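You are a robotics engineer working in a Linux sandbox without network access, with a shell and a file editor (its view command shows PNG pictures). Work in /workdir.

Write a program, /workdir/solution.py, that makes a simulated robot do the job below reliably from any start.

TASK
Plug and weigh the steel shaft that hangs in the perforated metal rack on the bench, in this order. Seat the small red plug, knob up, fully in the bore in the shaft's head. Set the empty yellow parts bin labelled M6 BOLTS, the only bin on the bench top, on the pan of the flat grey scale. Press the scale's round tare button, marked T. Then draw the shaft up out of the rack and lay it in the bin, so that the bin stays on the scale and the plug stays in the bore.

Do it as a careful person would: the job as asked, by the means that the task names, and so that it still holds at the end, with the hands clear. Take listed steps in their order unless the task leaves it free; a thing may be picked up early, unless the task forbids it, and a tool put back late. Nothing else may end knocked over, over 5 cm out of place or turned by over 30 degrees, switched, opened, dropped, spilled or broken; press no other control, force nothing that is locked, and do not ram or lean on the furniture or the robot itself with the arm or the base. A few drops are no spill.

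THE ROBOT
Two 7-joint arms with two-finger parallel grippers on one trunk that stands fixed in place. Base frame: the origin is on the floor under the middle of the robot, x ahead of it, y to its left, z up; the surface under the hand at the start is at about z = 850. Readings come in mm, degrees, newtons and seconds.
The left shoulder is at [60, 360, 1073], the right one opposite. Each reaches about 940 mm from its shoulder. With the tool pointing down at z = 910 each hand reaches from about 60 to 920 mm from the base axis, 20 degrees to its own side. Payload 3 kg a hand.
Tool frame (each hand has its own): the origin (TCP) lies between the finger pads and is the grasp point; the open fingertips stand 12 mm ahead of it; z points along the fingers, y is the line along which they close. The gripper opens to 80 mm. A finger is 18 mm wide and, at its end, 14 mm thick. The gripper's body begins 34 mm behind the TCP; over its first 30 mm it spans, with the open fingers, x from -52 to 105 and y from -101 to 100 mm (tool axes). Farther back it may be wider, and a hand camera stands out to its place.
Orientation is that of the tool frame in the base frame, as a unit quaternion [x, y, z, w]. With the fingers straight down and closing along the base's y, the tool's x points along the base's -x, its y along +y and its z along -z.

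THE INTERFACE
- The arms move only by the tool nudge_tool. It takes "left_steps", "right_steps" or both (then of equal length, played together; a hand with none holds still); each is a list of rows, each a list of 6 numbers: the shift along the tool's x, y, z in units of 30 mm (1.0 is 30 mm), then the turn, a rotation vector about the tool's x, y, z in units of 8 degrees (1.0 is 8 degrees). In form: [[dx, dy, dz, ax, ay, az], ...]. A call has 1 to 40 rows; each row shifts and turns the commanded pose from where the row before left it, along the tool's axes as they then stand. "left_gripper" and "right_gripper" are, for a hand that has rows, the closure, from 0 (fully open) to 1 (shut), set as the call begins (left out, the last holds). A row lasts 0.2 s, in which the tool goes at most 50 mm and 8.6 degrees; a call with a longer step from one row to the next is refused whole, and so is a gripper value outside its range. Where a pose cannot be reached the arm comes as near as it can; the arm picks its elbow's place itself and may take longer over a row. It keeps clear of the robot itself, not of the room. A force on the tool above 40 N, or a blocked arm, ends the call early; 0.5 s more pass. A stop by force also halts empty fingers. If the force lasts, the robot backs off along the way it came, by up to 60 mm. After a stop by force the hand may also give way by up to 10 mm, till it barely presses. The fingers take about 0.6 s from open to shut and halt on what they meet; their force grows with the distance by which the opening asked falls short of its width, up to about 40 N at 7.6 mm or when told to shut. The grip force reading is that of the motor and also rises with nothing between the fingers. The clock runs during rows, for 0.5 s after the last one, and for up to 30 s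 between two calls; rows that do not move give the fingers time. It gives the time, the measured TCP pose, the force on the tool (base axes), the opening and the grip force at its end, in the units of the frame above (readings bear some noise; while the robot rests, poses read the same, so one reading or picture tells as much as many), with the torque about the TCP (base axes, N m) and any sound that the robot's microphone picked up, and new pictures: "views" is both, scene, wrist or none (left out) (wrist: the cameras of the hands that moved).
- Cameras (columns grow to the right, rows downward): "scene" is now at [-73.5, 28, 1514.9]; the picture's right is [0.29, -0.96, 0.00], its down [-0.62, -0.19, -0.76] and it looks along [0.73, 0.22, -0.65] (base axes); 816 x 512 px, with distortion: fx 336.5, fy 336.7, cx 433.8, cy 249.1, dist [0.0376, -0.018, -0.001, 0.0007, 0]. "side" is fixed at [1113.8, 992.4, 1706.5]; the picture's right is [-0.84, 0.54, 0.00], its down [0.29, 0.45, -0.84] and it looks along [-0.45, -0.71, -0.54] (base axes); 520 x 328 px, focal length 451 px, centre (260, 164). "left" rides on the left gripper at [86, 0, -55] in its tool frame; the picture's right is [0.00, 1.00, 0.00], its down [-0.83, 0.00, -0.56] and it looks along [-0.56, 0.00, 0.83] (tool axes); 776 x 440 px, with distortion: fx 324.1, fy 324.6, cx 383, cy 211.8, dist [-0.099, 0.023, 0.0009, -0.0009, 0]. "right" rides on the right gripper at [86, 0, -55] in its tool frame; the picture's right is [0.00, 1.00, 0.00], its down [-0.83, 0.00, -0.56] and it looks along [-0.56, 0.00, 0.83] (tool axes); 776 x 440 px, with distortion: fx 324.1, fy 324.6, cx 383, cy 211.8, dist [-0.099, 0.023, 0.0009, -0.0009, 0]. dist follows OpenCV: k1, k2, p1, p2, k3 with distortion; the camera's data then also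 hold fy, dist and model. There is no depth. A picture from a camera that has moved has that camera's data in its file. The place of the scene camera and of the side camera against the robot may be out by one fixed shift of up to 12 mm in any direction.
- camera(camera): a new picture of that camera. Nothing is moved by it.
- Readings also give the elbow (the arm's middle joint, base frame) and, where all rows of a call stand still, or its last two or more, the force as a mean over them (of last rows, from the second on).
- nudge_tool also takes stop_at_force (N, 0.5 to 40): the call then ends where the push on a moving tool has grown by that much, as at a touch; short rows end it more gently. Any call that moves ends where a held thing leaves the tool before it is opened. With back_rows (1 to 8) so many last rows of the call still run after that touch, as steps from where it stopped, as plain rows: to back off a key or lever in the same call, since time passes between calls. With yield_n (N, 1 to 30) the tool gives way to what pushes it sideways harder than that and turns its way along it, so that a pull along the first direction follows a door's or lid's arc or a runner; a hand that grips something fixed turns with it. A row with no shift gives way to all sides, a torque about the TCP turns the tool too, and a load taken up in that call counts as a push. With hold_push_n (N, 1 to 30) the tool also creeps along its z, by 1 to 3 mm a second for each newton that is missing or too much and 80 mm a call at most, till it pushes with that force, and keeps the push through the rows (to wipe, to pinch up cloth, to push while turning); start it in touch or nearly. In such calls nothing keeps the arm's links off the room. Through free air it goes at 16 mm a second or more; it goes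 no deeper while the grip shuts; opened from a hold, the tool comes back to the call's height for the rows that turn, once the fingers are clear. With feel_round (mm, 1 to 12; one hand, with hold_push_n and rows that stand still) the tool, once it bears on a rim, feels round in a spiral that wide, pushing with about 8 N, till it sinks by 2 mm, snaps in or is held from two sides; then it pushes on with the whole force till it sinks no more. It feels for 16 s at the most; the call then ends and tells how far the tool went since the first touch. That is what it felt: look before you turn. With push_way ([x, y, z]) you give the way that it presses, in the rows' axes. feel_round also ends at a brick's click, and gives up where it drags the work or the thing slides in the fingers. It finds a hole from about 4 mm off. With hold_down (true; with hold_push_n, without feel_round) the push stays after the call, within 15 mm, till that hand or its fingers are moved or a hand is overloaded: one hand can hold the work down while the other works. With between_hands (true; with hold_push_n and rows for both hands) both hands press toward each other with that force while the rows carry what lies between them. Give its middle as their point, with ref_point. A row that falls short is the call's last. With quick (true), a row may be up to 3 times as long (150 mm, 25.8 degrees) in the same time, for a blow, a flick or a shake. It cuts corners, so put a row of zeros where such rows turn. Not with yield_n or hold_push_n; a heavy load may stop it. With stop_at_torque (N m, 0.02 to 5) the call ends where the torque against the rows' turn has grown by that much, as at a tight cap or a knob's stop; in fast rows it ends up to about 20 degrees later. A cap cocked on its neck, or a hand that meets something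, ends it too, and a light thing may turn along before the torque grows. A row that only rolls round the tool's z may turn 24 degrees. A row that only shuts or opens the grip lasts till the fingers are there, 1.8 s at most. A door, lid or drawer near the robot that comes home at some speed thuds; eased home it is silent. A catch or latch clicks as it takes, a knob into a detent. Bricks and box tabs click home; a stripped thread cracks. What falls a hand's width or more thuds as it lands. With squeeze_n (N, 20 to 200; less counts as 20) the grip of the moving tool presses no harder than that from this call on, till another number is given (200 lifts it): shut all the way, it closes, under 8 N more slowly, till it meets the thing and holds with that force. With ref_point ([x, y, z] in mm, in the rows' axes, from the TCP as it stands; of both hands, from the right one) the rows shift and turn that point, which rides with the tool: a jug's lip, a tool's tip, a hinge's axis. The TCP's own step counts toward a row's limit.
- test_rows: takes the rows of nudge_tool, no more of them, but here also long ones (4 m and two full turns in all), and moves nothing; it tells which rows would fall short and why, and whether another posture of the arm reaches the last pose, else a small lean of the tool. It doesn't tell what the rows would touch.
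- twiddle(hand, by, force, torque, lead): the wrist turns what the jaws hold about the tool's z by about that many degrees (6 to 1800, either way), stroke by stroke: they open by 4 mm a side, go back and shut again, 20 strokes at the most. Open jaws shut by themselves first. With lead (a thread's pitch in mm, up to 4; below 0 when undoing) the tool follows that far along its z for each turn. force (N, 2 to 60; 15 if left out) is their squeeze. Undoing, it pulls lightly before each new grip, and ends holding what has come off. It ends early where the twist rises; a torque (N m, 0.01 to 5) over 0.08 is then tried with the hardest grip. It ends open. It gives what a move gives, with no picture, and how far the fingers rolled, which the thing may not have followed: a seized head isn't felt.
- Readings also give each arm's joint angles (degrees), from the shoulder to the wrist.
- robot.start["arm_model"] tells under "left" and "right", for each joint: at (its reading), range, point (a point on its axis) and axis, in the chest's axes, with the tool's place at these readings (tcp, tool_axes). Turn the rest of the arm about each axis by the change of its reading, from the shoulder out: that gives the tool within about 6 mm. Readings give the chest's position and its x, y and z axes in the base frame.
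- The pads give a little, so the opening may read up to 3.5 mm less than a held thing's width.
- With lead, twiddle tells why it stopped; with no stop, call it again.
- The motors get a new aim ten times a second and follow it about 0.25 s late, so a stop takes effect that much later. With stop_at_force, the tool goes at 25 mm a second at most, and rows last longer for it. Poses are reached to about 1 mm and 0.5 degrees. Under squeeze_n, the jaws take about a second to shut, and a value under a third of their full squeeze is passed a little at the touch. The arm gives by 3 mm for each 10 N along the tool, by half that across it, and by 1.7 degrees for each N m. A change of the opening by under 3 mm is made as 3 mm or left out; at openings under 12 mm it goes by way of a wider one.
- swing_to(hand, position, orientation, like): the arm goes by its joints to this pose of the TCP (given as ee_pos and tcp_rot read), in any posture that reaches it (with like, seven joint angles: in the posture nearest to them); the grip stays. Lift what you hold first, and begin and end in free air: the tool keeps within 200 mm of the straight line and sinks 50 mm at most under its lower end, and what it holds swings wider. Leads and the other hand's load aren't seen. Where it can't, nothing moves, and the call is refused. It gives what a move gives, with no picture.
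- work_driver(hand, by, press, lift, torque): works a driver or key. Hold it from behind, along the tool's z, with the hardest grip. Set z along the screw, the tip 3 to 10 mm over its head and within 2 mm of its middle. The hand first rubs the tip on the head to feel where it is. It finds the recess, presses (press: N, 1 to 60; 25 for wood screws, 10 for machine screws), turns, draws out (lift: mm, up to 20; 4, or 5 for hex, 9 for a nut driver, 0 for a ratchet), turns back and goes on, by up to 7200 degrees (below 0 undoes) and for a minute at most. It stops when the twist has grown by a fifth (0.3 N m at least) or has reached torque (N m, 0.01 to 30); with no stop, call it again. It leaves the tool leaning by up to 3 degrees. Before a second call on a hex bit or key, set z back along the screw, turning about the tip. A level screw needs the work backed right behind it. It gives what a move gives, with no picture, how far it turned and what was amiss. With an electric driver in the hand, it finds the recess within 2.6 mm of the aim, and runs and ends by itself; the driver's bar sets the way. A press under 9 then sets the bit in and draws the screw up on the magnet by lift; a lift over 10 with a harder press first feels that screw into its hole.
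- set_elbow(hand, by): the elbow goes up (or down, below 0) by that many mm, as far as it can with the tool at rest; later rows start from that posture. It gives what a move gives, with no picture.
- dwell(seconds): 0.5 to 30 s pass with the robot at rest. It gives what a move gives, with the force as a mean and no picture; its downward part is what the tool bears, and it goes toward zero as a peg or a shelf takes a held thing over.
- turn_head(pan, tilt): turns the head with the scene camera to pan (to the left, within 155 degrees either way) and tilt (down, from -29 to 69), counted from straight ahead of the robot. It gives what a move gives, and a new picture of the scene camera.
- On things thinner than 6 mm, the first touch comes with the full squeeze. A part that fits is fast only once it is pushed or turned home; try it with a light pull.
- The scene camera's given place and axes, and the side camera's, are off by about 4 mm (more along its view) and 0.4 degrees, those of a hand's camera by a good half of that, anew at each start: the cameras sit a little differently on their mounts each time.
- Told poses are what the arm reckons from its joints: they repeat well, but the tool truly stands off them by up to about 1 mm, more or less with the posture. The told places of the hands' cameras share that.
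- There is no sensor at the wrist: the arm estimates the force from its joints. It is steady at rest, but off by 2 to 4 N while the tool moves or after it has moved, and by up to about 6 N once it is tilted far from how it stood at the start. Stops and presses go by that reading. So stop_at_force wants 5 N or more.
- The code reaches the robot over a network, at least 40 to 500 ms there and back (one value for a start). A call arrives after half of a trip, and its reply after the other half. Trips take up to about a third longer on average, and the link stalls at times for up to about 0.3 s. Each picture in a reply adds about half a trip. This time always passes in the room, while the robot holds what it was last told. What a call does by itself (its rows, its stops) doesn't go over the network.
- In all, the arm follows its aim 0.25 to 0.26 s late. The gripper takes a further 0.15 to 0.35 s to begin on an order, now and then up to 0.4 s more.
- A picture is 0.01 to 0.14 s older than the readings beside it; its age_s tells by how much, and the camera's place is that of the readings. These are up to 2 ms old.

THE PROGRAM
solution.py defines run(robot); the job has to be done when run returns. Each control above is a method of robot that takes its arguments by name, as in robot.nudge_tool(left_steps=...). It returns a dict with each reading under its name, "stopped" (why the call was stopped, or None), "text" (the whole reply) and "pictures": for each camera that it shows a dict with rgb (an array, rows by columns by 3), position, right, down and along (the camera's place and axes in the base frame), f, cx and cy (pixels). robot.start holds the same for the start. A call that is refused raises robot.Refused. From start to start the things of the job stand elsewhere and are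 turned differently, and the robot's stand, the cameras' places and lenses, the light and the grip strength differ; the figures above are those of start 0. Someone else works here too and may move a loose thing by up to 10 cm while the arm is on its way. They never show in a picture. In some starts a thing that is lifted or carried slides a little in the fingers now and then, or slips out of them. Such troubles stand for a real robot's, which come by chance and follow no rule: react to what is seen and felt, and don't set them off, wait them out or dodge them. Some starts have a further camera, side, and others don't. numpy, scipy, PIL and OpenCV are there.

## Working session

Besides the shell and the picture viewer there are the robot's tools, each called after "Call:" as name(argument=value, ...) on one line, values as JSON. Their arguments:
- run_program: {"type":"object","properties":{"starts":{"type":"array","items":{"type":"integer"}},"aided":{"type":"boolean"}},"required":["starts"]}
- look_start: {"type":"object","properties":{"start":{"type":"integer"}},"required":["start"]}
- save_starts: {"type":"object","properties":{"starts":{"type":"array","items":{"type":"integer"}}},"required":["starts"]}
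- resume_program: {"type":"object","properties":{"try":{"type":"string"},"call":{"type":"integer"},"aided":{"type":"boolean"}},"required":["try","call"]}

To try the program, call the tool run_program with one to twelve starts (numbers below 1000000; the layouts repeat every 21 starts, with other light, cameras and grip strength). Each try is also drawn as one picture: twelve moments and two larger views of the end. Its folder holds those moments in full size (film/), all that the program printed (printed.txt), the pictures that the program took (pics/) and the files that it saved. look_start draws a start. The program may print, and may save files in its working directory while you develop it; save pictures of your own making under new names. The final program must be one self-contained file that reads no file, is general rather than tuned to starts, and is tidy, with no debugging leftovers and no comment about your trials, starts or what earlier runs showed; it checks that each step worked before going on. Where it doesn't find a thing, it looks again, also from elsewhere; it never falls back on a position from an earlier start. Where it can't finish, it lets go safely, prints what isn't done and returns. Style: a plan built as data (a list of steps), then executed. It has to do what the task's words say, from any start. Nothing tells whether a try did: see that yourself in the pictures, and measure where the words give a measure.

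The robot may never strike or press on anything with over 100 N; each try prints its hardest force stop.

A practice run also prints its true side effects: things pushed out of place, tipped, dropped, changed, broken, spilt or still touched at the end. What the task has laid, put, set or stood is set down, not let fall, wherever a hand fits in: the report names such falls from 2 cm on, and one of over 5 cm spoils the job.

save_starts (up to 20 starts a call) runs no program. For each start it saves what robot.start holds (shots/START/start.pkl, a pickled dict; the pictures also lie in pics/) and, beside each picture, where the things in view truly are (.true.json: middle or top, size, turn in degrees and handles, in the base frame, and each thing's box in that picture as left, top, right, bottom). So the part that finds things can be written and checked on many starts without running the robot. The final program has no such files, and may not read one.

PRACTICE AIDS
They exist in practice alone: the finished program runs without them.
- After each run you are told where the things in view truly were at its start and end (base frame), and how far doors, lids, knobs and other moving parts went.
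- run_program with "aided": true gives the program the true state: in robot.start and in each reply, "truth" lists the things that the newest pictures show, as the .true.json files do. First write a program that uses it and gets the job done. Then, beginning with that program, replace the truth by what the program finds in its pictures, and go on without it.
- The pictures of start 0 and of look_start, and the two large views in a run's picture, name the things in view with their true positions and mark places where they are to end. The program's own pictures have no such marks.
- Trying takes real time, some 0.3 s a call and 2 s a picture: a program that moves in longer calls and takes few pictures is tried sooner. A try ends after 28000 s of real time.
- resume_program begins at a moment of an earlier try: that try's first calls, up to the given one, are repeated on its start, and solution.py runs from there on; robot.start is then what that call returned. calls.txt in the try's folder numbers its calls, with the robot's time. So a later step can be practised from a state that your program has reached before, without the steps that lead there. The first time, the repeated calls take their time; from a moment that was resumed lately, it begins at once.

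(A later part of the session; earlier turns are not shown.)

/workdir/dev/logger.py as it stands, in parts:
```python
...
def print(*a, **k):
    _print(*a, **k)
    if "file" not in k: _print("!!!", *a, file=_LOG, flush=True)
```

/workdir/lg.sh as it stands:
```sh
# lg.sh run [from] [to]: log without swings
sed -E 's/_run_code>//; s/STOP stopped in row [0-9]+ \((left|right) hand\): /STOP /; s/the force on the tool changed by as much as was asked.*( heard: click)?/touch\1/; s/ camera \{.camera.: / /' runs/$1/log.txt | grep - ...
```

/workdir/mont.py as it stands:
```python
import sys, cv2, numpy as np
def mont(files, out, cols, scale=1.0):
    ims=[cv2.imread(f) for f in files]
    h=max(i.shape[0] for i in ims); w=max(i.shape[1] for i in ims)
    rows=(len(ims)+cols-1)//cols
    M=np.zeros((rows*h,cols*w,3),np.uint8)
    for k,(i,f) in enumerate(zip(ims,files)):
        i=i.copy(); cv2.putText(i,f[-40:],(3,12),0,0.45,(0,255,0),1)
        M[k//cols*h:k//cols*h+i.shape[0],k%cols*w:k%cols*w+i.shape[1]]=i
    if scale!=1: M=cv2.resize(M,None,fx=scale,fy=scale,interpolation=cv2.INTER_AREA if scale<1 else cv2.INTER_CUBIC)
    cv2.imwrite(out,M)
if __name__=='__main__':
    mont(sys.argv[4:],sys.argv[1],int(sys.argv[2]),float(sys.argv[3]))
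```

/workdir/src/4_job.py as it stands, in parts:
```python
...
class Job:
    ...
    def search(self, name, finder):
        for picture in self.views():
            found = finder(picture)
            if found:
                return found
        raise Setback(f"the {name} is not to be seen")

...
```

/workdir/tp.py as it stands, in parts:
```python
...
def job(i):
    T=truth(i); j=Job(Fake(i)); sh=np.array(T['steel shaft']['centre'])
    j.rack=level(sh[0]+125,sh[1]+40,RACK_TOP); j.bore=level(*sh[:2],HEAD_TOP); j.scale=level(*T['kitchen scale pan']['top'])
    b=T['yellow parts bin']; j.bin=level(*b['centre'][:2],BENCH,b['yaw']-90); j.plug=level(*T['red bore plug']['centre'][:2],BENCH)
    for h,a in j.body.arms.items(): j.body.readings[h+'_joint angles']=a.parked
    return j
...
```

```bash
cd /workdir && cat > pic.sh <<'E'
# pic.sh run pattern : the picture files taken at log lines that match
python3 - "$@" <<'P'
import sys,re,glob
run,pat=sys.argv[1:3]
L=[l for l in open(f'runs/{run}/log.txt') if re.match(r' *\d+ t=',l) and ("camera {" in l or 'turn_head {' in l)]
F=sorted(f for f in glob.glob(f'runs/{run}/pics/*.png') if not f.split('/')[-1].startswith('000'))
print(' '.join(f for l,f in zip(L,F) if re.search(pat,l)))
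P
E
chmod +x pic.sh; python3 mont.py v/a.png 2 0.9 $(./pic.sh 015_start1 view_display | cut -d' ' -f1,2) $(./pic.sh 015_start6 settle | cut -d' ' -f1) $(./pic.sh 015_start7 settle | cut -d' ' -f2)
```

```text
(no output)
```

View /workdir/v/a.png

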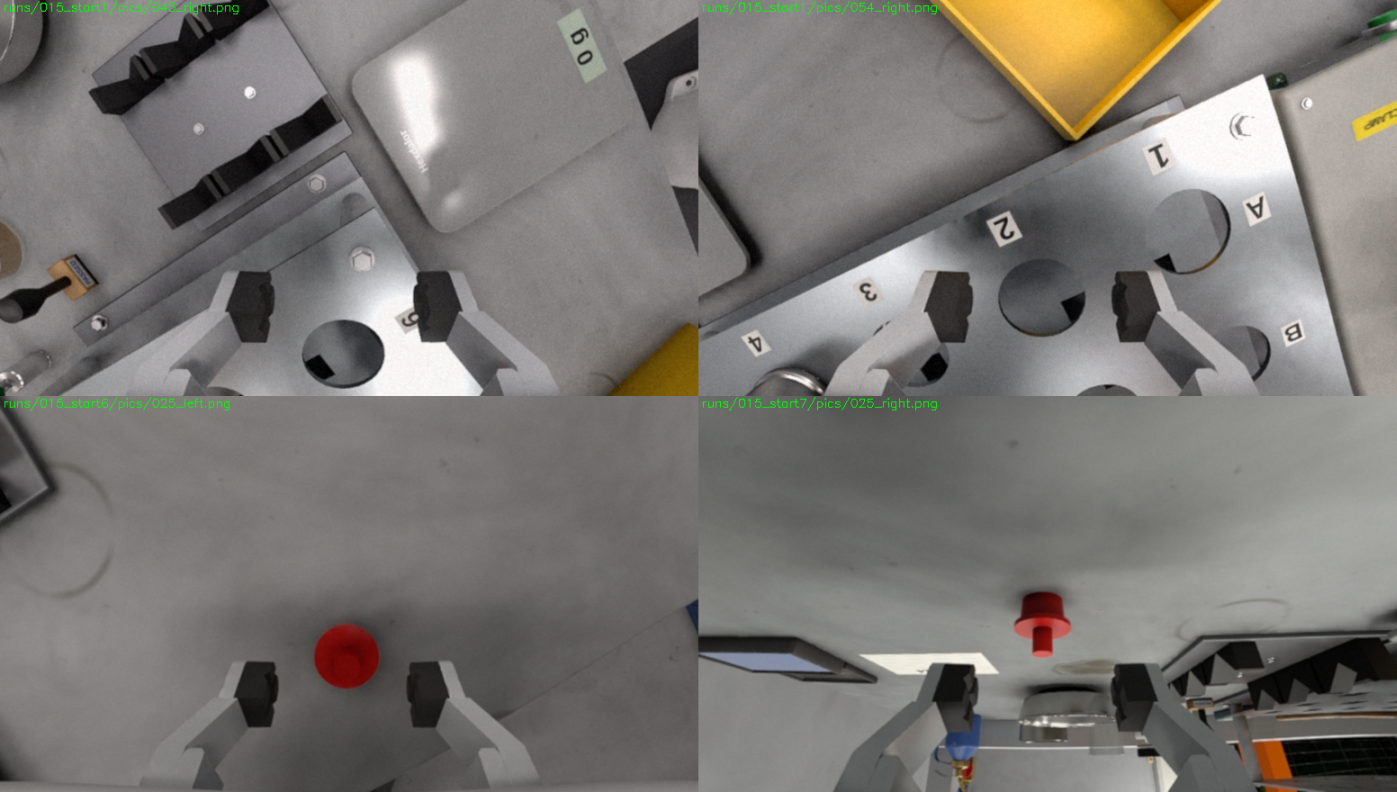

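```bash
cd /workdir && sed -i 's/        if control == "swing_to": s += f" dJ{abs(self.joints(h) - a\[.like.\]).max():.0f}"/        if control == "swing_to": s += f" dJ{abs(self.joints(h) - a["like"]).max():.0f}"\n        else: s += " |J" + ",".join(f"{v:.0f}" for v in self.joints(h)) + "|"/' dev/logger.py && sed -i 's/^sed -E .s\/_run_code>\/\/;/sed -E "$([ -z "$J" ] \&\& echo "s\/ \\|J[^|]*\\|\/\/;")"'"'"'s\/_run_code>\/\/;/' lg.sh && cat lg.sh; ./lg.sh 015_start5 74 85; grep -E 'find_scale' runs/015_start1/log.txt | head -4;  python3 mont.py v/a.png 2 0.9 $(./pic.sh 015_start1 'scene' | cut -d' ' -f1) runs/015_start5/film/$(ls runs/015_start5/film | sed -n 9p); python3 -c "
from tp import *
a=job(5).body.arms['left']; print(a.low,a.high)"; ls runs/015_start5/film
```

```text
# lg.sh run [from] [to]: log without swings
sed -E "$([ -z "$J" ] && echo "s/ \|J[^|]*\|//;")"'s/_run_code>//; s/STOP stopped in row [0-9]+ \((left|right) hand\): /STOP /; s/the force on the tool changed by as much as was asked.*( heard: click)?/touch\1/; s/ camera \{.camera.: / /' runs/$1/log.txt | grep -v -E 'travel>swing .* dJ[0-9]$|swing>swing .* dJ[0-9]$' | awk -v a=${2:-0} -v b=${3:-9999} '/^ *[0-9]+ t=/{n=$1} n>=a&&n<=b' | cut -c1-170
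 75 t=137 view_bin>inspect>picture 'left'}
        share 0.92/0.6
      find_bin -> [ 434.  -129.   868.4] yaw 90.0 (0.1s)
 77 t=140 lay_shaft>picture 'left'}
        share 0.98/0.6
      find_seated_plug -> [ 601.5   82.6 1021.5] yaw 0.1 (0.1s)
 78 t=141 lay_shaft>move l [ 579.8   58.7 1039. ] F[-1.1  0.8 -1.4] g80.0
 79 t=143 lay_shaft>feel l [ 599.7   80.6 1022.2] F[-1.3  1.9 -2.4] g80.0
 80 t=146 lay_shaft>grip l [ 599.7   80.8 1022.2] F[-1.8  2.7 -1.6] g43.5
          TRUE plug [600.0, 81.0, 1039.0] -58.0 0
          TRUE shaft [600.0, 81.0, 948.0] -16.0 0
 81 t=147 lay_shaft>carry>move l [ 599.6   80.  1169.7] F[ -2.1  -0.5 -11.1] g43.5
          TRUE plug [600.0, 81.0, 1187.0] -58.0 1
          TRUE shaft [600.0, 81.0, 1095.0] -16.0 0
 82 t=151 lay_shaft>carry>move l [ 422.8 -204.7 1064.7] F[-1.4  3.6 -9.5] g43.5
          TRUE plug [423.0, -204.0, 1082.0] -58.0 0
          TRUE shaft [424.0, -204.0, 990.0] -16.0 0
 83 t=152 lay_shaft>carry>move l [ 422.8 -204.6 1064.6] F[-1.2  2.6 -9.5] g43.5
 84 t=152 lay_shaft>carry>move l [ 422.8 -204.6 1064.6] F[-1.2  2.6 -9.5] g43.5
 85 t=153 lay_shaft>carry>move l [ 422.8 -204.6 1064.6] F[-1.2  2.7 -9.7] g43.5
!!! lay the shaft in the bin: the left hand fell short of its aim
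      find_scale -> [ 601.5 -528.4  868. ] yaw 32.7 (0.5s)
      find_scale -> None (0.3s)
      find_scale -> [ 612.9 -239.6  868. ] yaw -25.8 (0.8s)
      find_scale -> None (0.3s)
[-164.  -99. -164.   27. -164.  -33. -209.] [164.  99. 164. 174. 164. 179. 119.]
00_0s.png
01_12s.png
02_24s.png
03_43s.png
04_62s.png
05_81s.png
06_92s.png
07_112s.png
08_133s.png
09_160s.png
10_180s.png
11_197s.png
```

View /workdir/v/a.png

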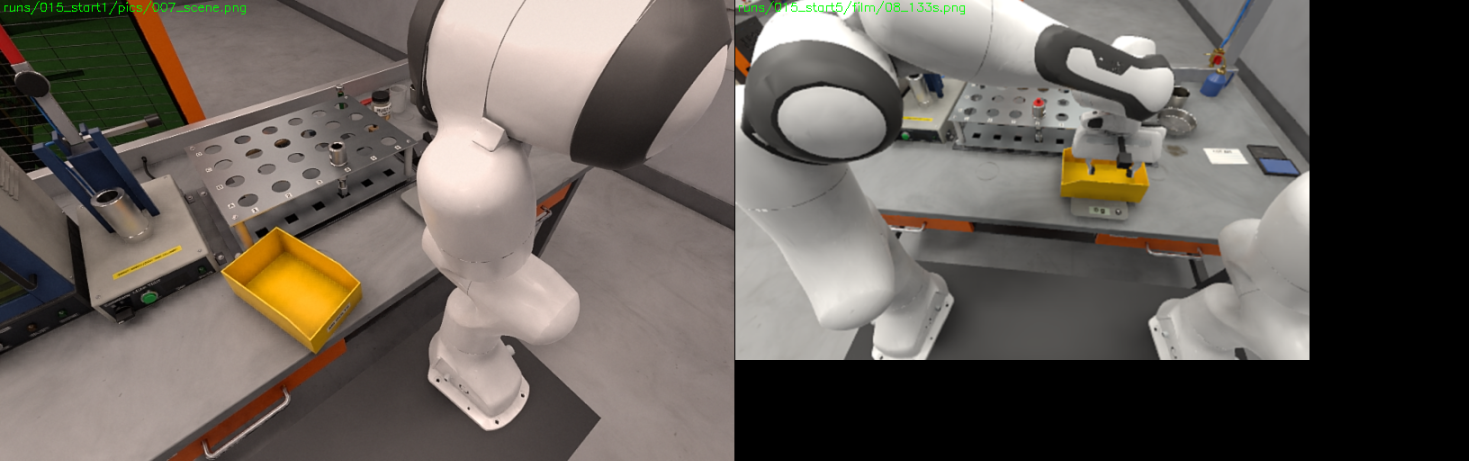

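```bash
cd /workdir && wc -l src/*.py dev/logger.py && cat src/1_head.py && cat src/2_vision.py
```

```text
  158 src/1_head.py
  292 src/2_vision.py
  265 src/3_motion.py
  652 src/4_job.py
   71 dev/logger.py
 1438 total
"""Plug a steel shaft, tare a bin on the scale and lay the shaft in that bin.

All lengths are in mm and all angles in degrees, in the robot's base frame.
"""
import itertools
import math
from collections import namedtuple
from functools import partial

import cv2
import numpy as np
from scipy import ndimage
from scipy.optimize import least_squares
from scipy.spatial.transform import Rotation

# ---------------------------------------------------------------- dimensions

BENCH = 850.0                   # height of the bench top
STRIP = 275.0                   # depth of the free bench in front of the rack

RACK_TOP = BENCH + 140
RACK_HALF = np.array([180.0, 260.0])
RACK_HOLES = np.array([[83.3 * (i - 1.5), 80.0 * (j - 2.5), 0.0]
                       for i in range(4) for j in range(6)])
HOLE_RADIUS = 22.0

HEAD_TOP = RACK_TOP + 48        # top of the hanging shaft
HEAD_RADIUS = 22.0
BORE_RADIUS = 14.0
SHAFT_LENGTH = 180.0
TIP_RADIUS = 8.5

# Sections of the plug from its foot up: (from, to, radius).
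STEM, FLANGE, KNOB = (0, 16.5, 13), (16.5, 19.5, 17), (19.5, 34, 6.2)
PLUG_WAIST = 18.0               # the middle of the flange
ON_STEM, ON_KNOB = 76.0, 126.5  # how far a plug leans when it lies on its side

BIN_LONG, BIN_WIDE, BIN_HIGH = 243.0, 150.0, 87.0
LIP_HIGH, LIP_LONG, WALL = 57.0, 52.0, 3.0

PAN_TOP = BENCH + 18
SCALE_HALF = np.array([110.0, 85.0])
DISPLAY_HALF = np.array([12.0, 30.0])
# In the scale's frame: origin in the middle of the pan, x away from the display.
SCALE_MIDDLE = np.array([-18.0, 0.0, 0.0])
DISPLAY_AT = np.array([-104.0, 0.0, 0.0])
BUTTON_AT = np.array([-104.0, -55.0, 3.0])
BUTTON_RADIUS = 9.0
BIN_AT = np.array([10.0, 0.0, 0.0])             # leaves the hand room at the button

CAMERA_AT = np.array([86.0, 0.0, -55.0])        # in the tool frame
CAMERA_ALONG = np.array([-0.56, 0.0, 0.83])
OPENING = 80.0
SIDE = {"left": 1, "right": -1}

# ------------------------------------------------------------------ geometry

X, Y, Z = np.eye(3)


class Pose(namedtuple("Pose", "at axes")):
    """A position and a rotation matrix."""

    def place(self, local):
        return self.at + np.asarray(local, float) @ self.axes.T

    def local(self, points):
        return (np.asarray(points, float) - self.at) @ self.axes

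    def shifted(self, by):
        return Pose(self.at + by, self.axes)

    def then(self, inner):
        """The pose of something that stands at `inner` in this frame."""
        return Pose(self.place(inner.at), self.axes @ inner.axes)

    def inverse(self):
        return Pose(-self.at @ self.axes, self.axes.T)

    @property
    def yaw(self):
        return wrap(heading(self.axes[:, 1]) - 90)

    @property
    def lean(self):
        return math.degrees(math.acos(np.clip(self.axes[2, 2], -1, 1)))


def turn(axis, angle):
    return cv2.Rodrigues(np.asarray(axis, float) * math.radians(angle))[0]


def turn_between(first, second):
    """Rotation vector, in degrees and in the first frame, that leads to the second."""
    return Rotation.from_matrix(first.T @ second).as_rotvec(degrees=True)


def heading(vector):
    return math.degrees(math.atan2(vector[1], vector[0]))


def wrap(angle):
    return (angle + 180) % 360 - 180


def length(vector):
    return float(np.linalg.norm(vector))


def apart(first, second):
    """How far two poses are from each other, with each degree counted as a millimetre."""
    return length(first.at - second.at) + length(turn_between(first.axes, second.axes))


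def level(x, y, z, yaw=0.0):
    return Pose(np.array([x, y, z], float), turn(Z, yaw))


def pointing(azimuth, tilt, spin=0):
    """Tool axes with the fingers leaning from straight down toward an azimuth.

    With spin 0 the camera is on the low side of the hand, with 180 on top."""
    return turn(Z, azimuth) @ turn(Y, 180 - tilt) @ turn(Z, spin)


def looking_at(point, axes, distance):
    """The tool pose at which the hand's camera has a point in the middle of its view."""
    return Pose(point - axes @ (CAMERA_AT + CAMERA_ALONG * distance), axes)


def between(first, second, step, swing):
    """Evenly spaced poses after the first one, up to the second."""
    spin = turn_between(first.axes, second.axes)
    count = max(1, math.ceil(length(second.at - first.at) / step), math.ceil(length(spin) / swing))
    return [Pose(first.at + (second.at - first.at) * k / count, first.axes @ turn(spin, k / count))
            for k in range(1, count + 1)]


def along(way, step, swing):
    """The poses of a way, with others put in so that no step is too long."""
    return way[:1] + [pose for first, second in zip(way, way[1:])
                      for pose in between(first, second, step, swing)]


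def round_solid(low, high, radius):
    angles = np.linspace(0, 2 * math.pi, 32, endpoint=False)
    ring = np.c_[np.cos(angles), np.sin(angles), np.zeros(32)]
    return np.r_[ring * radius + Z * low, ring * radius + Z * high]


PLUG_SOLIDS = [round_solid(*section) for section in (FLANGE, KNOB, STEM)]
SHUT_FINGERS = [np.array(list(itertools.product((-9, 9), (5.5 * side, 20 * side), (-10, 12)))) for side in (-1, 1)]
# The bin's frame: origin in the middle of its underside, x toward the low lip.
BIN_SOLID = np.array([[x, side * BIN_WIDE / 2, z] for side in (-1, 1) for x, z in (
    (-BIN_LONG / 2, 0), (-BIN_LONG / 2, BIN_HIGH), (BIN_LONG / 2 - LIP_LONG, BIN_HIGH),
    (BIN_LONG / 2, LIP_HIGH), (BIN_LONG / 2, 0))])


# -------------------------------------------------------------------- vision

Blob = namedtuple("Blob", "middle area rim")
Fit = namedtuple("Fit", "pose share")


class Picture:
    """A white-balanced picture with the camera that took it."""

    def __init__(self, data):
        rgb = np.asarray(data["rgb"], np.float32)
        sample = rgb[::4, ::4].reshape(-1, 3) + 1
        bright = sample.max(1)
        grey = sample[(sample.min(1) > 0.7 * bright) & (bright > 50) & (bright < 240)]
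        cast = np.median(grey / grey[:, 1:2], axis=0) if len(grey) > 200 else np.ones(3)
        self.rgb = (rgb / cast).astype(np.float32)
        self.size = np.array(rgb.shape[1::-1])
        u, _, vt = np.linalg.svd(np.array([data["right"], data["down"], data["along"]], float).T)
        self.pose = Pose(np.array(data["position"], float), u @ vt)
        self.f = data["f"]
        self.lens = np.array([[self.f, 0, data["cx"]], [0, data.get("fy", self.f), data["cy"]], [0, 0, 1]])
        self.dist = np.array(data.get("dist", np.zeros(5)), float)
        self.field = length(self.flat([[0, 0]])) * 1.15

    def flat(self, pixels):
        """Pixels as points on the undistorted image plane at unit distance."""
        pixels = np.asarray(pixels, float).reshape(-1, 1, 2)
        return cv2.undistortPointsIter(pixels, self.lens, self.dist, None, None, (3, 30, 1e-9))[:, 0]

    def project(self, points):
        local = self.pose.local(points)
        return local[..., :2] / np.maximum(local[..., 2:], 1.0)

    def pixels(self, points):
        x, y = np.moveaxis(self.project(points), -1, 0)
        k1, k2, p1, p2, k3 = self.dist
        square = x * x + y * y
        stretch = 1 + square * (k1 + square * (k2 + square * k3))
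        bent = np.stack([x * stretch + 2 * p1 * x * y + p2 * (square + 2 * x * x),
                         y * stretch + 2 * p2 * x * y + p1 * (square + 2 * y * y)], -1)
        return np.where(square[..., None] < self.field ** 2, bent * np.diag(self.lens)[:2] + self.lens[:2, 2], -99)

    def shows(self, points):
        pixels = self.pixels(points)
        return ((pixels > 3) & (pixels < self.size - 4)).all(-1)

    def on_level(self, pixels, z):
        """Where the rays through these pixels meet a level plane."""
        flat = self.flat(pixels)
        rays = np.c_[flat, np.ones(len(flat))] @ self.pose.axes.T
        return self.pose.at + rays * ((z - self.pose.at[2]) / np.minimum(rays[:, 2:], -1e-3))

    def grain(self, point):
        """The width of a pixel at a point."""
        return max(self.pose.local(point)[2], 1.0) / self.f

    def from_above(self, frame, half, cell):
        """The plane of a frame as a map: its colours, and the point of each cell."""
        x, y = np.meshgrid(*(np.arange(-round(h / cell), round(h / cell) + 1) * cell for h in half), indexing="ij")
        points = frame.place(np.stack([x, y, 0 * x], -1))
        blur = 0.5 * cell / self.grain(frame.at)
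        source = cv2.GaussianBlur(self.rgb, (0, 0), blur) if blur > 0.6 else self.rgb
        where = self.pixels(points).astype(np.float32)
        return cv2.remap(source, where[..., 0], where[..., 1], cv2.INTER_LINEAR, borderMode=cv2.BORDER_REPLICATE), points

    def blobs(self, mask, least):
        """The patches of a mask, largest first, each with its rim away from the picture's border."""
        found = []
        fine = cv2.resize(mask.astype(np.uint8), None, fx=2, fy=2, interpolation=cv2.INTER_NEAREST)
        for contour in cv2.findContours(fine, cv2.RETR_EXTERNAL, cv2.CHAIN_APPROX_NONE)[0]:
            moments = cv2.moments(contour)
            if moments["m00"] >= 4 * least:
                rim = contour[::max(1, len(contour) // 240), 0] / 2 - 0.25
                middle = np.array([moments["m10"], moments["m01"]]) / moments["m00"] / 2 - 0.25
                found.append(Blob(middle, moments["m00"] / 4, rim[((rim > 1) & (rim < self.size - 2)).all(1)]))
        return sorted((blob for blob in found if len(blob.rim) > 7), key=lambda blob: -blob.area)

    def red_blobs(self):
        r, g, b = cv2.split(cv2.GaussianBlur(self.rgb, (0, 0), 0.6))
        excess = (r - g - 6) * (g - b < 0.17 * r)       # holds up in glare
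        ratio = excess / (r + g + 1)                    # holds up in shade
        count, patches = cv2.connectedComponents(np.uint8(ratio > 0.12))
        usual_excess, usual_ratio = (np.asarray(ndimage.median(measure, patches, range(count)))[patches]
                                     for measure in (excess, ratio))
        return self.blobs((usual_ratio > 0.2) & ((excess > 0.55 * usual_excess) | (ratio > 0.55 * usual_ratio)), 15)

    def yellow_blobs(self):
        r, g, b = cv2.split(cv2.GaussianBlur(self.rgb, (0, 0), 0.6))
        mask = (g - b > 0.3 * (g + b) + 6) & (g > 0.55 * r) & (g < 1.05 * r)
        return self.blobs(cv2.morphologyEx(mask.astype(np.uint8), cv2.MORPH_OPEN, np.ones((3, 3))), 400)

    def outside(self, flat, solids):
        """How many pixels each image point lies outside the outline of some convex solids."""
        distances = []
        for solid in solids:
            corners = self.project(solid)
            hull = corners[cv2.convexHull(corners.astype(np.float32), returnPoints=False)[:, 0]]
            edges = np.roll(hull, -1, 0) - hull
            normals = edges[:, ::-1] * [1, -1] / (np.linalg.norm(edges, axis=1, keepdims=True) + 1e-12)
            distances.append((flat @ normals.T - (hull * normals).sum(1)).max(1))
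        return np.min(distances, 0) * self.f

    def fit(self, rim, solids, posed, guess, doubt):
        """Move solids till their outline follows a rim, of which a part may be an occluder's edge.

        `posed` makes a pose of the unknowns, which start at `guess` and may be off by `doubt`."""
        flat, doubt = self.flat(rim), np.asarray(doubt, float)

        def errors(change):
            pose = posed(*(guess + change * doubt))
            return self.outside(flat, [pose.place(solid) for solid in solids])

        def costs(change, slack):
            off = errors(change)
            soft = np.where(off > 0, 2 * slack, slack)
            return np.r_[np.sign(off) * soft * np.sqrt(np.log1p((off / soft) ** 2)), 2 * change]

        change = np.zeros(len(doubt))
        for slack in (10.0, 3.0, 1.0):
            change = least_squares(costs, change, args=(slack,), method="lm", max_nfev=120, xtol=1e-3, ftol=1e-3).x
        return Fit(posed(*(guess + change * doubt)), float(np.mean(np.exp(-(errors(change) / 2) ** 2))))


def best_pose(fits, least):
    best = max(fits, key=lambda fit: fit.share, default=None)
    return best.pose if best and best.share > least else None


def ring_edges(image, radius):
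    """For each cell of a map, how well the edges around it follow a circle (radius in cells)."""
    shade = np.log(image.mean(2) + 20)
    slope = cv2.Sobel(shade, cv2.CV_32F, 1, 0) + 1j * cv2.Sobel(shade, cv2.CV_32F, 0, 1)
    edges = slope ** 2 / (abs(slope) ** 2 + 0.06)
    y, x = np.mgrid[-math.ceil(radius) - 2:math.ceil(radius) + 3, -math.ceil(radius) - 2:math.ceil(radius) + 3]
    weight = np.exp(-(np.hypot(x, y) - radius) ** 2 / 1.5)
    ring = weight * np.exp(2j * np.arctan2(y, x)) / weight.sum()
    return (cv2.filter2D(np.float32(edges.real), -1, np.float32(ring.real))
            + cv2.filter2D(np.float32(edges.imag), -1, np.float32(ring.imag)))


def darker_than_round(image, inner, outer):
    """For each cell of a map, how much darker a disc is there than the ring round it, on every side."""
    shade = np.log(image.mean(2) + 20)
    y, x = np.mgrid[-math.ceil(outer):math.ceil(outer) + 1, -math.ceil(outer):math.ceil(outer) + 1]
    radius = np.hypot(x, y)
    ring = (radius > (inner + outer) / 2) & (radius <= outer)
    patches = [radius <= inner] + [ring & (side > radius / 2) for side in (x, -x, y, -y)]
    disc, *sides = (cv2.filter2D(shade, -1, np.float32(patch / patch.sum())) for patch in patches)
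    return np.min(sides, 0) - disc


def find_rack(picture):
    """The rack's top plate, by its lattice of round holes; x leads away from the robot."""
    cell = 3.0
    image, points = picture.from_above(level(800, 0, RACK_TOP), (600, 900), cell)
    rings = cv2.GaussianBlur(ring_edges(image, HOLE_RADIUS / cell) * picture.shows(points), (0, 0), 0.8)
    rings = np.float32(np.minimum(rings, 0.3))
    fits = []
    for yaw in range(-45, 46):
        offsets = np.round((RACK_HOLES @ turn(Z, yaw).T)[:, :2] / cell).astype(int)
        score = sum(np.roll(rings, -offset, (0, 1)) for offset in offsets) / len(offsets)
        fits.append(Fit(level(*points.reshape(-1, 3)[score.argmax()], yaw), score.max()))
    rack = best_pose(fits, 0.2)
    return rack if rack and picture.shows(rack.place(RACK_HOLES * [1.7, 1.4, 0])).all() else None


def likely_heads(picture, rack):
    """The places above the rack's holes, those first that look most like a bore in a bright head."""
    cell = 2.0
    image, points = picture.from_above(rack.shifted(Z * (HEAD_TOP - RACK_TOP)), RACK_HALF, cell)
    rings = ring_edges(image, BORE_RADIUS / cell) + ring_edges(image, HEAD_RADIUS / cell)
    score = darker_than_round(image, 10 / cell, HEAD_RADIUS / cell) * np.maximum(rings, 0.02)
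    places = rack.place(RACK_HOLES + Z * (HEAD_TOP - RACK_TOP))
    return sorted(places, key=lambda place: -score[np.linalg.norm(points - place, axis=-1) < 10].max())


def find_bore(picture, near, within):
    """The middle of the black bore in the shaft's head, from a close view."""
    shade = cv2.GaussianBlur(picture.rgb.max(2), (0, 0), 0.8)
    fits = []
    for share in (0.2, 0.3, 0.45):
        for blob in picture.blobs(shade < share * np.median(shade), 300):
            rim = picture.on_level(blob.rim, HEAD_TOP - 1)[:, :2]
            if length(rim.mean(0) - near[:2]) > within:
                continue
            circle = least_squares(lambda c: np.linalg.norm(rim - c[:2], axis=1) - c[2],
                                   np.r_[rim.mean(0), BORE_RADIUS], loss="cauchy", f_scale=0.4)
            if abs(circle.x[2] - BORE_RADIUS) < 1.6:
                fits.append(Fit(level(*circle.x[:2], HEAD_TOP), np.mean(np.exp(-(circle.fun / 0.6) ** 2))))
    return best_pose(fits, 0.6)


def greenness(image):
    r, g, b = cv2.split(image)
    return np.float32(np.clip((2 * g - r - b) / (r + g + b + 30), -0.03, 0.1) * (image.min(2) > 0.7 * image.max(2)))


def find_scale(picture, area, half):
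    """The scale, by its pale green display and the dark button beside it, in a part of the bench."""
    cell = float(np.clip(0.7 * picture.grain(area.at), 1.0, 2.0))
    image, points = picture.from_above(level(*area.at[:2], PAN_TOP + 1, area.yaw), half, cell)
    green = greenness(image)
    dark = darker_than_round(image, BUTTON_RADIUS / cell, 15 / cell) * picture.shows(points)
    grid = np.stack(np.mgrid[-round(45 / cell):round(45 / cell) + 1, -round(45 / cell):round(45 / cell) + 1], -1) * cell
    best, display, button = 0.002, None, None
    for yaw in range(-60, 61, 3):
        depth = (DISPLAY_HALF - abs(grid @ turn(Z, yaw)[:2, :2])).min(-1)
        inner, outer = np.float32(depth > 0), np.float32((depth < -1) & (depth > -7))
        panel = cv2.filter2D(green, -1, inner / inner.sum() - outer / outer.sum())
        offset = turn(Z, yaw) @ (BUTTON_AT - DISPLAY_AT)
        score = np.maximum(panel, 0) * np.roll(dark, -np.round(offset[:2] / cell).astype(int), (0, 1))
        if score.max() > best:
            best, spot = score.max(), points.reshape(-1, 3)[score.argmax()]
            display, button = (points.reshape(-1, 3)[(sign * (np.linalg.norm(points - near, axis=-1) < 7)).argmax()]
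                               for sign, near in ((panel, spot), (dark, spot + area.axes @ offset)))
    if display is None:
        return None
    axes = turn(Z, heading(display - button) - 90)
    return Pose(np.r_[(button - axes @ BUTTON_AT)[:2], PAN_TOP], axes)


def text_width(picture, scale):
    """How wide the writing on the scale's display is; None if the display is out of sight."""
    image, points = picture.from_above(Pose(scale.place(DISPLAY_AT), scale.axes), DISPLAY_HALF - 3, 0.5)
    shade = cv2.GaussianBlur(image.mean(2), (0, 0), 1.0)
    inked = np.flatnonzero((shade < 0.68 * np.percentile(shade, 70)).sum(0) > 3)
    return (inked[-1] - inked[0]) * 0.5 if len(inked) and picture.shows(points).all() else None


def find_bin(picture, floor):
    """The bin standing anywhere in the picture; `floor` gives the height of what lies under a point."""
    fits = []
    for blob in picture.yellow_blobs()[:3]:
        middle = picture.on_level(blob.middle, BENCH + BIN_HIGH / 2)[0]
        if 0.3 < blob.area * picture.grain(middle) ** 2 / (BIN_LONG * BIN_WIDE) < 2.5:
            fits += [picture.fit(blob.rim, [BIN_SOLID], level, [*middle[:2], floor(middle), yaw], [60, 60, 0.5, 60])
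                     for yaw in range(0, 360, 45)]
    return best_pose(fits, 0.6)


def refit_bin(picture, known):
    """The bin near where it was, from a view that may show only a part of it."""
    return best_pose([picture.fit(blob.rim, [BIN_SOLID], level, [*known.at, known.yaw], [10, 10, 0.5, 5])
                      for blob in picture.yellow_blobs()[:1]], 0.45)


def resting_plug(x, y, z, yaw, lean):
    """A plug on a surface, with the middle of its flange over x, y and its knob leaning toward yaw."""
    axes = turn(Z, yaw) @ turn(Y, lean)
    lowest = min((solid @ axes[2]).min() for solid in PLUG_SOLIDS)
    return Pose(np.r_[[x, y] - PLUG_WAIST * axes[:2, 2], z - lowest], axes)


def red_blobs_near(picture, point, within):
    """The red patches of about the plug's size that are seen in line with a point, nearest first."""
    found = [(length(picture.on_level(blob.middle, point[2])[0] - point), blob) for blob in picture.red_blobs()
             if 300 < blob.area * picture.grain(point) ** 2 < 1700]
    return [blob for distance, blob in sorted(found, key=lambda pair: pair[0]) if distance < within]


def find_loose_plug(picture, near, within, floor):
    """The plug, standing or lying, from a close view; `floor` gives the height of what lies under a point."""
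    for blob in red_blobs_near(picture, near + 17 * Z, within):
        z = floor(picture.on_level(blob.middle, near[2] + 17)[0])
        x, y, _ = picture.on_level(blob.middle, z + 17)[0]
        fits = [picture.fit(blob.rim, PLUG_SOLIDS, level, [x, y, z, 0], [10, 10, 0.1, 1])]
        fits += [picture.fit(blob.rim, PLUG_SOLIDS, partial(resting_plug, lean=lean), [x, y, z, yaw], [10, 10, 0.1, 60])
                 for lean in (ON_STEM, ON_KNOB) for yaw in range(0, 360, 60)]
        pose = best_pose(fits, 0.5)
        if pose:
            return pose
    return None


def find_seated_plug(picture, bore):
    """The plug with its stem out of sight in the hanging shaft."""
    return best_pose([picture.fit(blob.rim, PLUG_SOLIDS[:2], level, [*(bore - STEM[1] * Z), 0], [5, 5, 0.1, 1])
                      for blob in red_blobs_near(picture, bore, 25)], 0.6)


def find_held_plug(picture, tool, hold):
    """The plug between the fingers, where `hold` is the tool's pose in its frame as it was gripped."""
    def posed(x, y, z, pitch):
        return tool.then(Pose(np.zeros(3), turn(Y, pitch))).then(hold.inverse()).shifted([x, y, z])

    fingers = [tool.place(finger) for finger in SHUT_FINGERS]
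    rims = [blob.rim[picture.outside(picture.flat(blob.rim), fingers) > 6]
            for blob in red_blobs_near(picture, posed(0, 0, 0, 0).place(Z * PLUG_WAIST), 25)]
    return best_pose([picture.fit(rim, PLUG_SOLIDS, posed, np.zeros(4), [4, 4, 0.3, 1.5])
                      for rim in rims if len(rim) > 20], 0.4)
```

```bash
cd /workdir && cat src/3_motion.py
```

```text
# ------------------------------------------------------------ reach and room

Block = namedtuple("Block", "pose half padding", defaults=[0])
Option = namedtuple("Option", "hand way cost choice")
Route = namedtuple("Route", "hand way choice joints score")

# The hand as balls in the tool frame: x, y, z, radius.
HAND_BALLS = np.array([[x, y, -34, 0] for x in (-30, 30) for y in np.linspace(-101, 101, 9)]
                      + [[0, y, -66, 32] for y in np.linspace(-72, 72, 5)]
                      + [[-42, 0, -60, 14], [-42, 0, -80, 14], [92, 0, -62, 24], [58, 0, -80, 12],
                         [0, 0, -125, 50], [0, 0, -175, 55], [0, 0, -235, 55]], float)
FINGER_BALLS = np.array([[0, y, 0, 16] for y in (-47, 0, 47)], float)
LINK_RADIUS = 72.0
PARK_AZIMUTH = 85.0
STRETCHED = 27.0                # the elbow's angle when the arm is straight


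def block(frame, low, high):
    low, high = np.array(low, float), np.array(high, float)
    return Block(Pose(frame.place((low + high) / 2), frame.axes), (high - low) / 2)


def room_to(blocks, centres, radii):
    """The least gap between some balls and some blocks, for each set of balls."""
    room = np.full(centres.shape[:-2], np.inf)
    for pose, half, padding in blocks:
        beyond = abs(pose.local(centres)) - half
        gaps = np.linalg.norm(np.maximum(beyond, 0), axis=-1) + np.minimum(beyond.max(-1), 0) - radii
        room = np.minimum(room, gaps.min(-1) - padding)
    return room


class Arm:
    """An arm's kinematics, worked out for many postures at once."""

    def __init__(self, start, hand):
        model = start["arm_model"][hand]
        chest = Pose(np.array(start["chest position"], float), np.array(start["chest axes"], float).T)
        self.rest = np.array(model["at"], float)
        self.low, self.high = np.array(model["range"], float).T
        self.low[3] = STRETCHED
        self.points = chest.place(model["point"])
        axes = np.array(model["axis"]) @ chest.axes.T
        self.axes = axes / np.linalg.norm(axes, axis=1, keepdims=True)
        self.tool = chest.then(Pose(np.array(model["tcp"]), Rotation.from_matrix(np.transpose(model["tool_axes"])).as_matrix()))
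        self.shoulder = self.points[0]
        self.pan_sense = np.sign(self.axes[0, 2])
        self.roll_sense = np.sign(self.axes[6] @ self.tool.axes[:, 2])
        self.column = Block(level(*self.shoulder).shifted(-170 * Z), 170 * Z, 66)
        self.parked = np.array([self.pan_sense * PARK_AZIMUTH * SIDE[hand], -25, 0, 118, 0, 87, 0])

    def folded(self, azimuth, roll):
        """The posture with the hand drawn in, high and pointing down."""
        return np.array([self.pan_sense * azimuth, -42, 0, 135, 0, 87, roll], float)

    def bearing(self, point):
        return heading(point - self.shoulder)

    def forward(self, joints):
        """Tool positions, tool axes, and a point and a direction for each joint."""
        spin, shift = np.tile(np.eye(3), (len(joints), 1, 1)), np.zeros((len(joints), 3))
        points, axes = [], []
        for point, axis, angle in zip(self.points, self.axes, np.radians(joints - self.rest).T[..., None, None]):
            points.append(spin @ point + shift)
            axes.append(spin @ axis)
            cross = np.cross(np.eye(3), axis)
            spin = spin @ (np.eye(3) + np.sin(angle) * cross + (1 - np.cos(angle)) * (cross @ cross))
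            shift = points[-1] - spin @ point
        return spin @ self.tool.at + shift, spin @ self.tool.axes, np.stack(points, 1), np.stack(axes, 1)

    def pose(self, joints):
        at, axes, _, _ = self.forward(joints[None])
        return Pose(at[0], axes[0])

    def solve(self, joints, at, axes, rounds):
        """The postures that reach these poses with the least motion, and by how much they miss."""
        for _ in range(rounds):
            now_at, now_axes, points, pivots = self.forward(joints)
            error = np.c_[(at - now_at) / 300, np.cross(now_axes, axes, axis=1).sum(2) / 2]
            rates = np.concatenate([np.cross(pivots, now_at[:, None] - points) / 300, pivots], 2)
            change = (rates @ np.linalg.solve(rates.swapaxes(1, 2) @ rates + 1e-4 * np.eye(6), error[..., None]))[..., 0]
            change *= 0.4 / np.maximum(abs(change).max(1, keepdims=True), 0.4)
            joints = np.clip(joints + np.degrees(change), self.low, self.high)
        return joints, np.linalg.norm(at - now_at, axis=1) + 40 * np.linalg.norm(axes - now_axes, axis=(1, 2))

    def postures(self, at, axes, swivel):
        """Elbow-up postures for these poses, with the elbow swung aside by about `swivel`."""
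        wrists = at - 200 * axes[..., 2] - self.shoulder
        joints = np.tile([0.0, 5, swivel, 100, 0, 75, 0], (len(at), 1))
        joints[:, 0] = self.pan_sense * np.degrees(np.arctan2(wrists[:, 1], wrists[:, 0])) - swivel
        rest = self.forward(joints)[1].swapaxes(1, 2) @ axes
        roll = np.degrees(np.arctan2(rest[:, 1, 0] - rest[:, 0, 1], rest[:, 0, 0] + rest[:, 1, 1]))
        middle = (self.low[6] + self.high[6]) / 2
        joints[:, 6] = middle + wrap(self.roll_sense * roll - middle)
        return self.solve(joints, at, axes, 14)

    def after(self, joints, way):
        """The posture at the end of a way that begins in this one."""
        for pose in along(way, 70, 14):
            joints = self.solve(joints[None], pose.at[None], pose.axes[None], 4)[0][0]
        return joints

    def links(self, joints):
        """Balls along the forearm, from the elbow to the wrist."""
        points = self.forward(joints)[2]
        return points[:, 3:4] + (points[:, 4:5] - points[:, 3:4]) * np.linspace(0, 1, 5)[:, None]

    def room(self, joints, blocks, balls=HAND_BALLS):
        """The least gap between the arm and the blocks or its own column, for each posture."""
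        at, axes, _, _ = self.forward(joints)
        centres = at[:, None] + balls[:, :3] @ axes.swapaxes(1, 2)
        return np.minimum(room_to([*blocks, self.column], centres, balls[:, 3]), room_to(blocks, self.links(joints), LINK_RADIUS))

    def judge(self, ways, blocks, swivel):
        """For each way the posture to begin it in, and how much it leaves to spare in the joints and in the room."""
        count = max(map(len, ways))
        at, axes = (np.array([[way[min(k, len(way) - 1)][part] for way in ways] for k in range(count)]) for part in (0, 1))
        first, miss = self.postures(at[0], axes[0], swivel)
        joints, spare = first.copy(), np.where(miss < 2, np.inf, -np.inf)
        for k in range(count):
            live = np.flatnonzero(spare > 0)
            if not len(live):
                break
            after, miss = self.solve(joints[live], at[k, live], axes[k, live], 4)
            limits = np.minimum(after - self.low, self.high - after).min(1)
            jerk = abs(after - joints[live]).max(1)
            spare[live] = np.min([spare[live], limits, 45 - jerk, self.room(after, blocks), np.where(miss < 2, 99, -1)], 0)
            joints[live] = after
        return first, spare


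# -------------------------------------------------------------------- motion

class Setback(Exception):
    """An attempt that did not come off."""


class Body:
    """The robot, moved by poses rather than rows."""

    def __init__(self, robot):
        self.robot = robot
        self.readings = dict(robot.start)
        self.arms = {hand: Arm(robot.start, hand) for hand in SIDE}
        self.shunned = []           # routes that led to a setback

    def call(self, control, **arguments):
        try:
            reply = getattr(self.robot, control)(**arguments)
        except self.robot.Refused as refusal:
            raise Setback(f"{control} was refused: {refusal}") from refusal
        self.readings.update(reply)
        return reply

    def pose(self, hand):
        return Pose(np.array(self.readings[f"{hand}_ee_pos"], float),
                    Rotation.from_quat(self.readings[f"{hand}_tcp_rot"]).as_matrix())

    def joints(self, hand):
        return np.array(self.readings[f"{hand}_joint angles"], float)

    def gap(self, hand):
        return self.readings[f"{hand}_finger_gap"]

    def picture(self, camera):
        return Picture(self.call("camera", camera=camera)["pictures"][camera])

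    def head_picture(self, pan, tilt):
        return Picture(self.call("turn_head", pan=float(pan), tilt=float(tilt))["pictures"]["scene"])

    def nudge(self, hand, rows, gap=None, **options):
        options[f"{hand}_steps"] = np.asarray(rows, float).tolist()
        if gap is not None:
            options[f"{hand}_gripper"] = 1 - gap / OPENING
        return self.call("nudge_tool", **options)

    def grip(self, hand, gap):
        self.nudge(hand, np.zeros((5, 6)), gap)
        return self.gap(hand)

    def follow(self, hand, way, step, swing, **options):
        """Take the tool through some poses; the reply of the last call tells whether it was stopped."""
        poses = along([self.pose(hand), *way], step, swing)
        rows = [np.r_[before.local(after.at) / 30, turn_between(before.axes, after.axes) / 8]
                for before, after in zip(poses, poses[1:])] + [np.zeros(6)]
        for begin in range(0, len(rows), 40):
            reply = self.nudge(hand, rows[begin:begin + 40], **options)
            if reply["stopped"]:
                break
        return reply

    def move(self, hand, way, step=40, swing=8, within=6.0, **options):
        """A move through free air, which has to arrive."""
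        for _ in range(3):
            stopped = self.follow(hand, way, step, swing, **options)["stopped"]
            if stopped:
                raise Setback(stopped)
            way, now = way[-1:], self.pose(hand)
            miss = length(now.at - way[0].at) + length(turn_between(now.axes, way[0].axes))
            if miss < within:
                return
        if miss > 6:
            raise Setback(f"the {hand} hand fell short of its aim")

    def feel(self, hand, way, force, step=5):
        """A slow move that ends at a touch, with the reply."""
        return self.follow(hand, way, step, 2, stop_at_force=force)

    def swing(self, hand, joints):
        """Go to a posture straight through the joints, in parts that keep the tool near a line."""
        arm, now = self.arms[hand], self.joints(hand)
        if abs(joints - now).max() < 1:
            return
        halfway = (now + joints) / 2
        begin, middle, end = arm.pose(now), arm.pose(halfway), arm.pose(joints)
        if length(middle.at - (begin.at + end.at) / 2) > 130 or middle.at[2] < min(begin.at[2], end.at[2]) - 30:
            self.swing(hand, halfway)
        reply = self.call("swing_to", hand=hand, position=end.at.tolist(), like=joints.tolist(),
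                          orientation=Rotation.from_matrix(end.axes).as_quat().tolist())
        if reply["stopped"]:
            raise Setback(reply["stopped"])

    def travel(self, hand, joints, blocks):
        """Take an empty hand to a posture, by way of folded ones where the blocks are in the way."""
        arm, now = self.arms[hand], self.joints(hand)
        here, there = (arm.folded(arm.bearing(arm.links(end[None])[0, -1]), end[6]) for end in (now, joints))
        detours = [[], [(now + joints + here + there) / 4], [(now + here) / 2, (joints + there) / 2],
                   [(here + there) / 2], [here], [there], [here, there]]
        balls, rooms = np.r_[HAND_BALLS, FINGER_BALLS], []
        for detour in detours:
            stations = [now, *detour, joints]
            trail = np.concatenate([np.linspace(a, b, 25) for a, b in zip(stations, stations[1:])])
            room = arm.room(trail, blocks, balls)
            rooms.append(min(room.min() - min(room[0], room[-1], 40) + 3, 0))
        for station in [*detours[int(np.argmax(rooms))], joints]:
            self.swing(hand, station)

    def choose(self, options, blocks, least=4.0):
        """The best of some options, by what it leaves to spare, its cost and how far off it begins."""
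        best = None
        for hand, arm in self.arms.items():
            own = [option for option in options if option.hand == hand]
            ways = [along(option.way, 70, 14) for option in own]
            costs = [option.cost + 6 * sum(route.hand == hand and apart(route.way[0], option.way[0]) < 12
                                           for route in self.shunned) for option in own]
            for swivel in (0, 35, -35) if own else ():
                first, spare = arm.judge(ways, blocks + self.parked_blocks(hand), swivel)
                scores = np.minimum(spare, 22) - costs - abs(first - self.joints(hand)).max(1) / 60 - abs(swivel) / 20
                k = np.where(spare > least, scores, -np.inf).argmax()
                if spare[k] > least and (best is None or scores[k] > best.score):
                    best = Route(hand, own[k].way, own[k].choice, first[k], scores[k])
        return best

    def parked_blocks(self, hand):
        """The room that the other arm takes up while it is parked."""
        other = self.arms[other_hand(hand)]
        centres = [*other.links(other.parked[None])[0], other.pose(other.parked).at + 70 * Z]
        return [other.column, Block(level(*other.shoulder, -PARK_AZIMUTH * SIDE[hand]), 72 * Y, 58),
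                *(Block(level(*centre), 0 * Z, 110) for centre in centres[::2] + centres[-1:])]


def other_hand(hand):
    return "left" if hand == "right" else "right"
```

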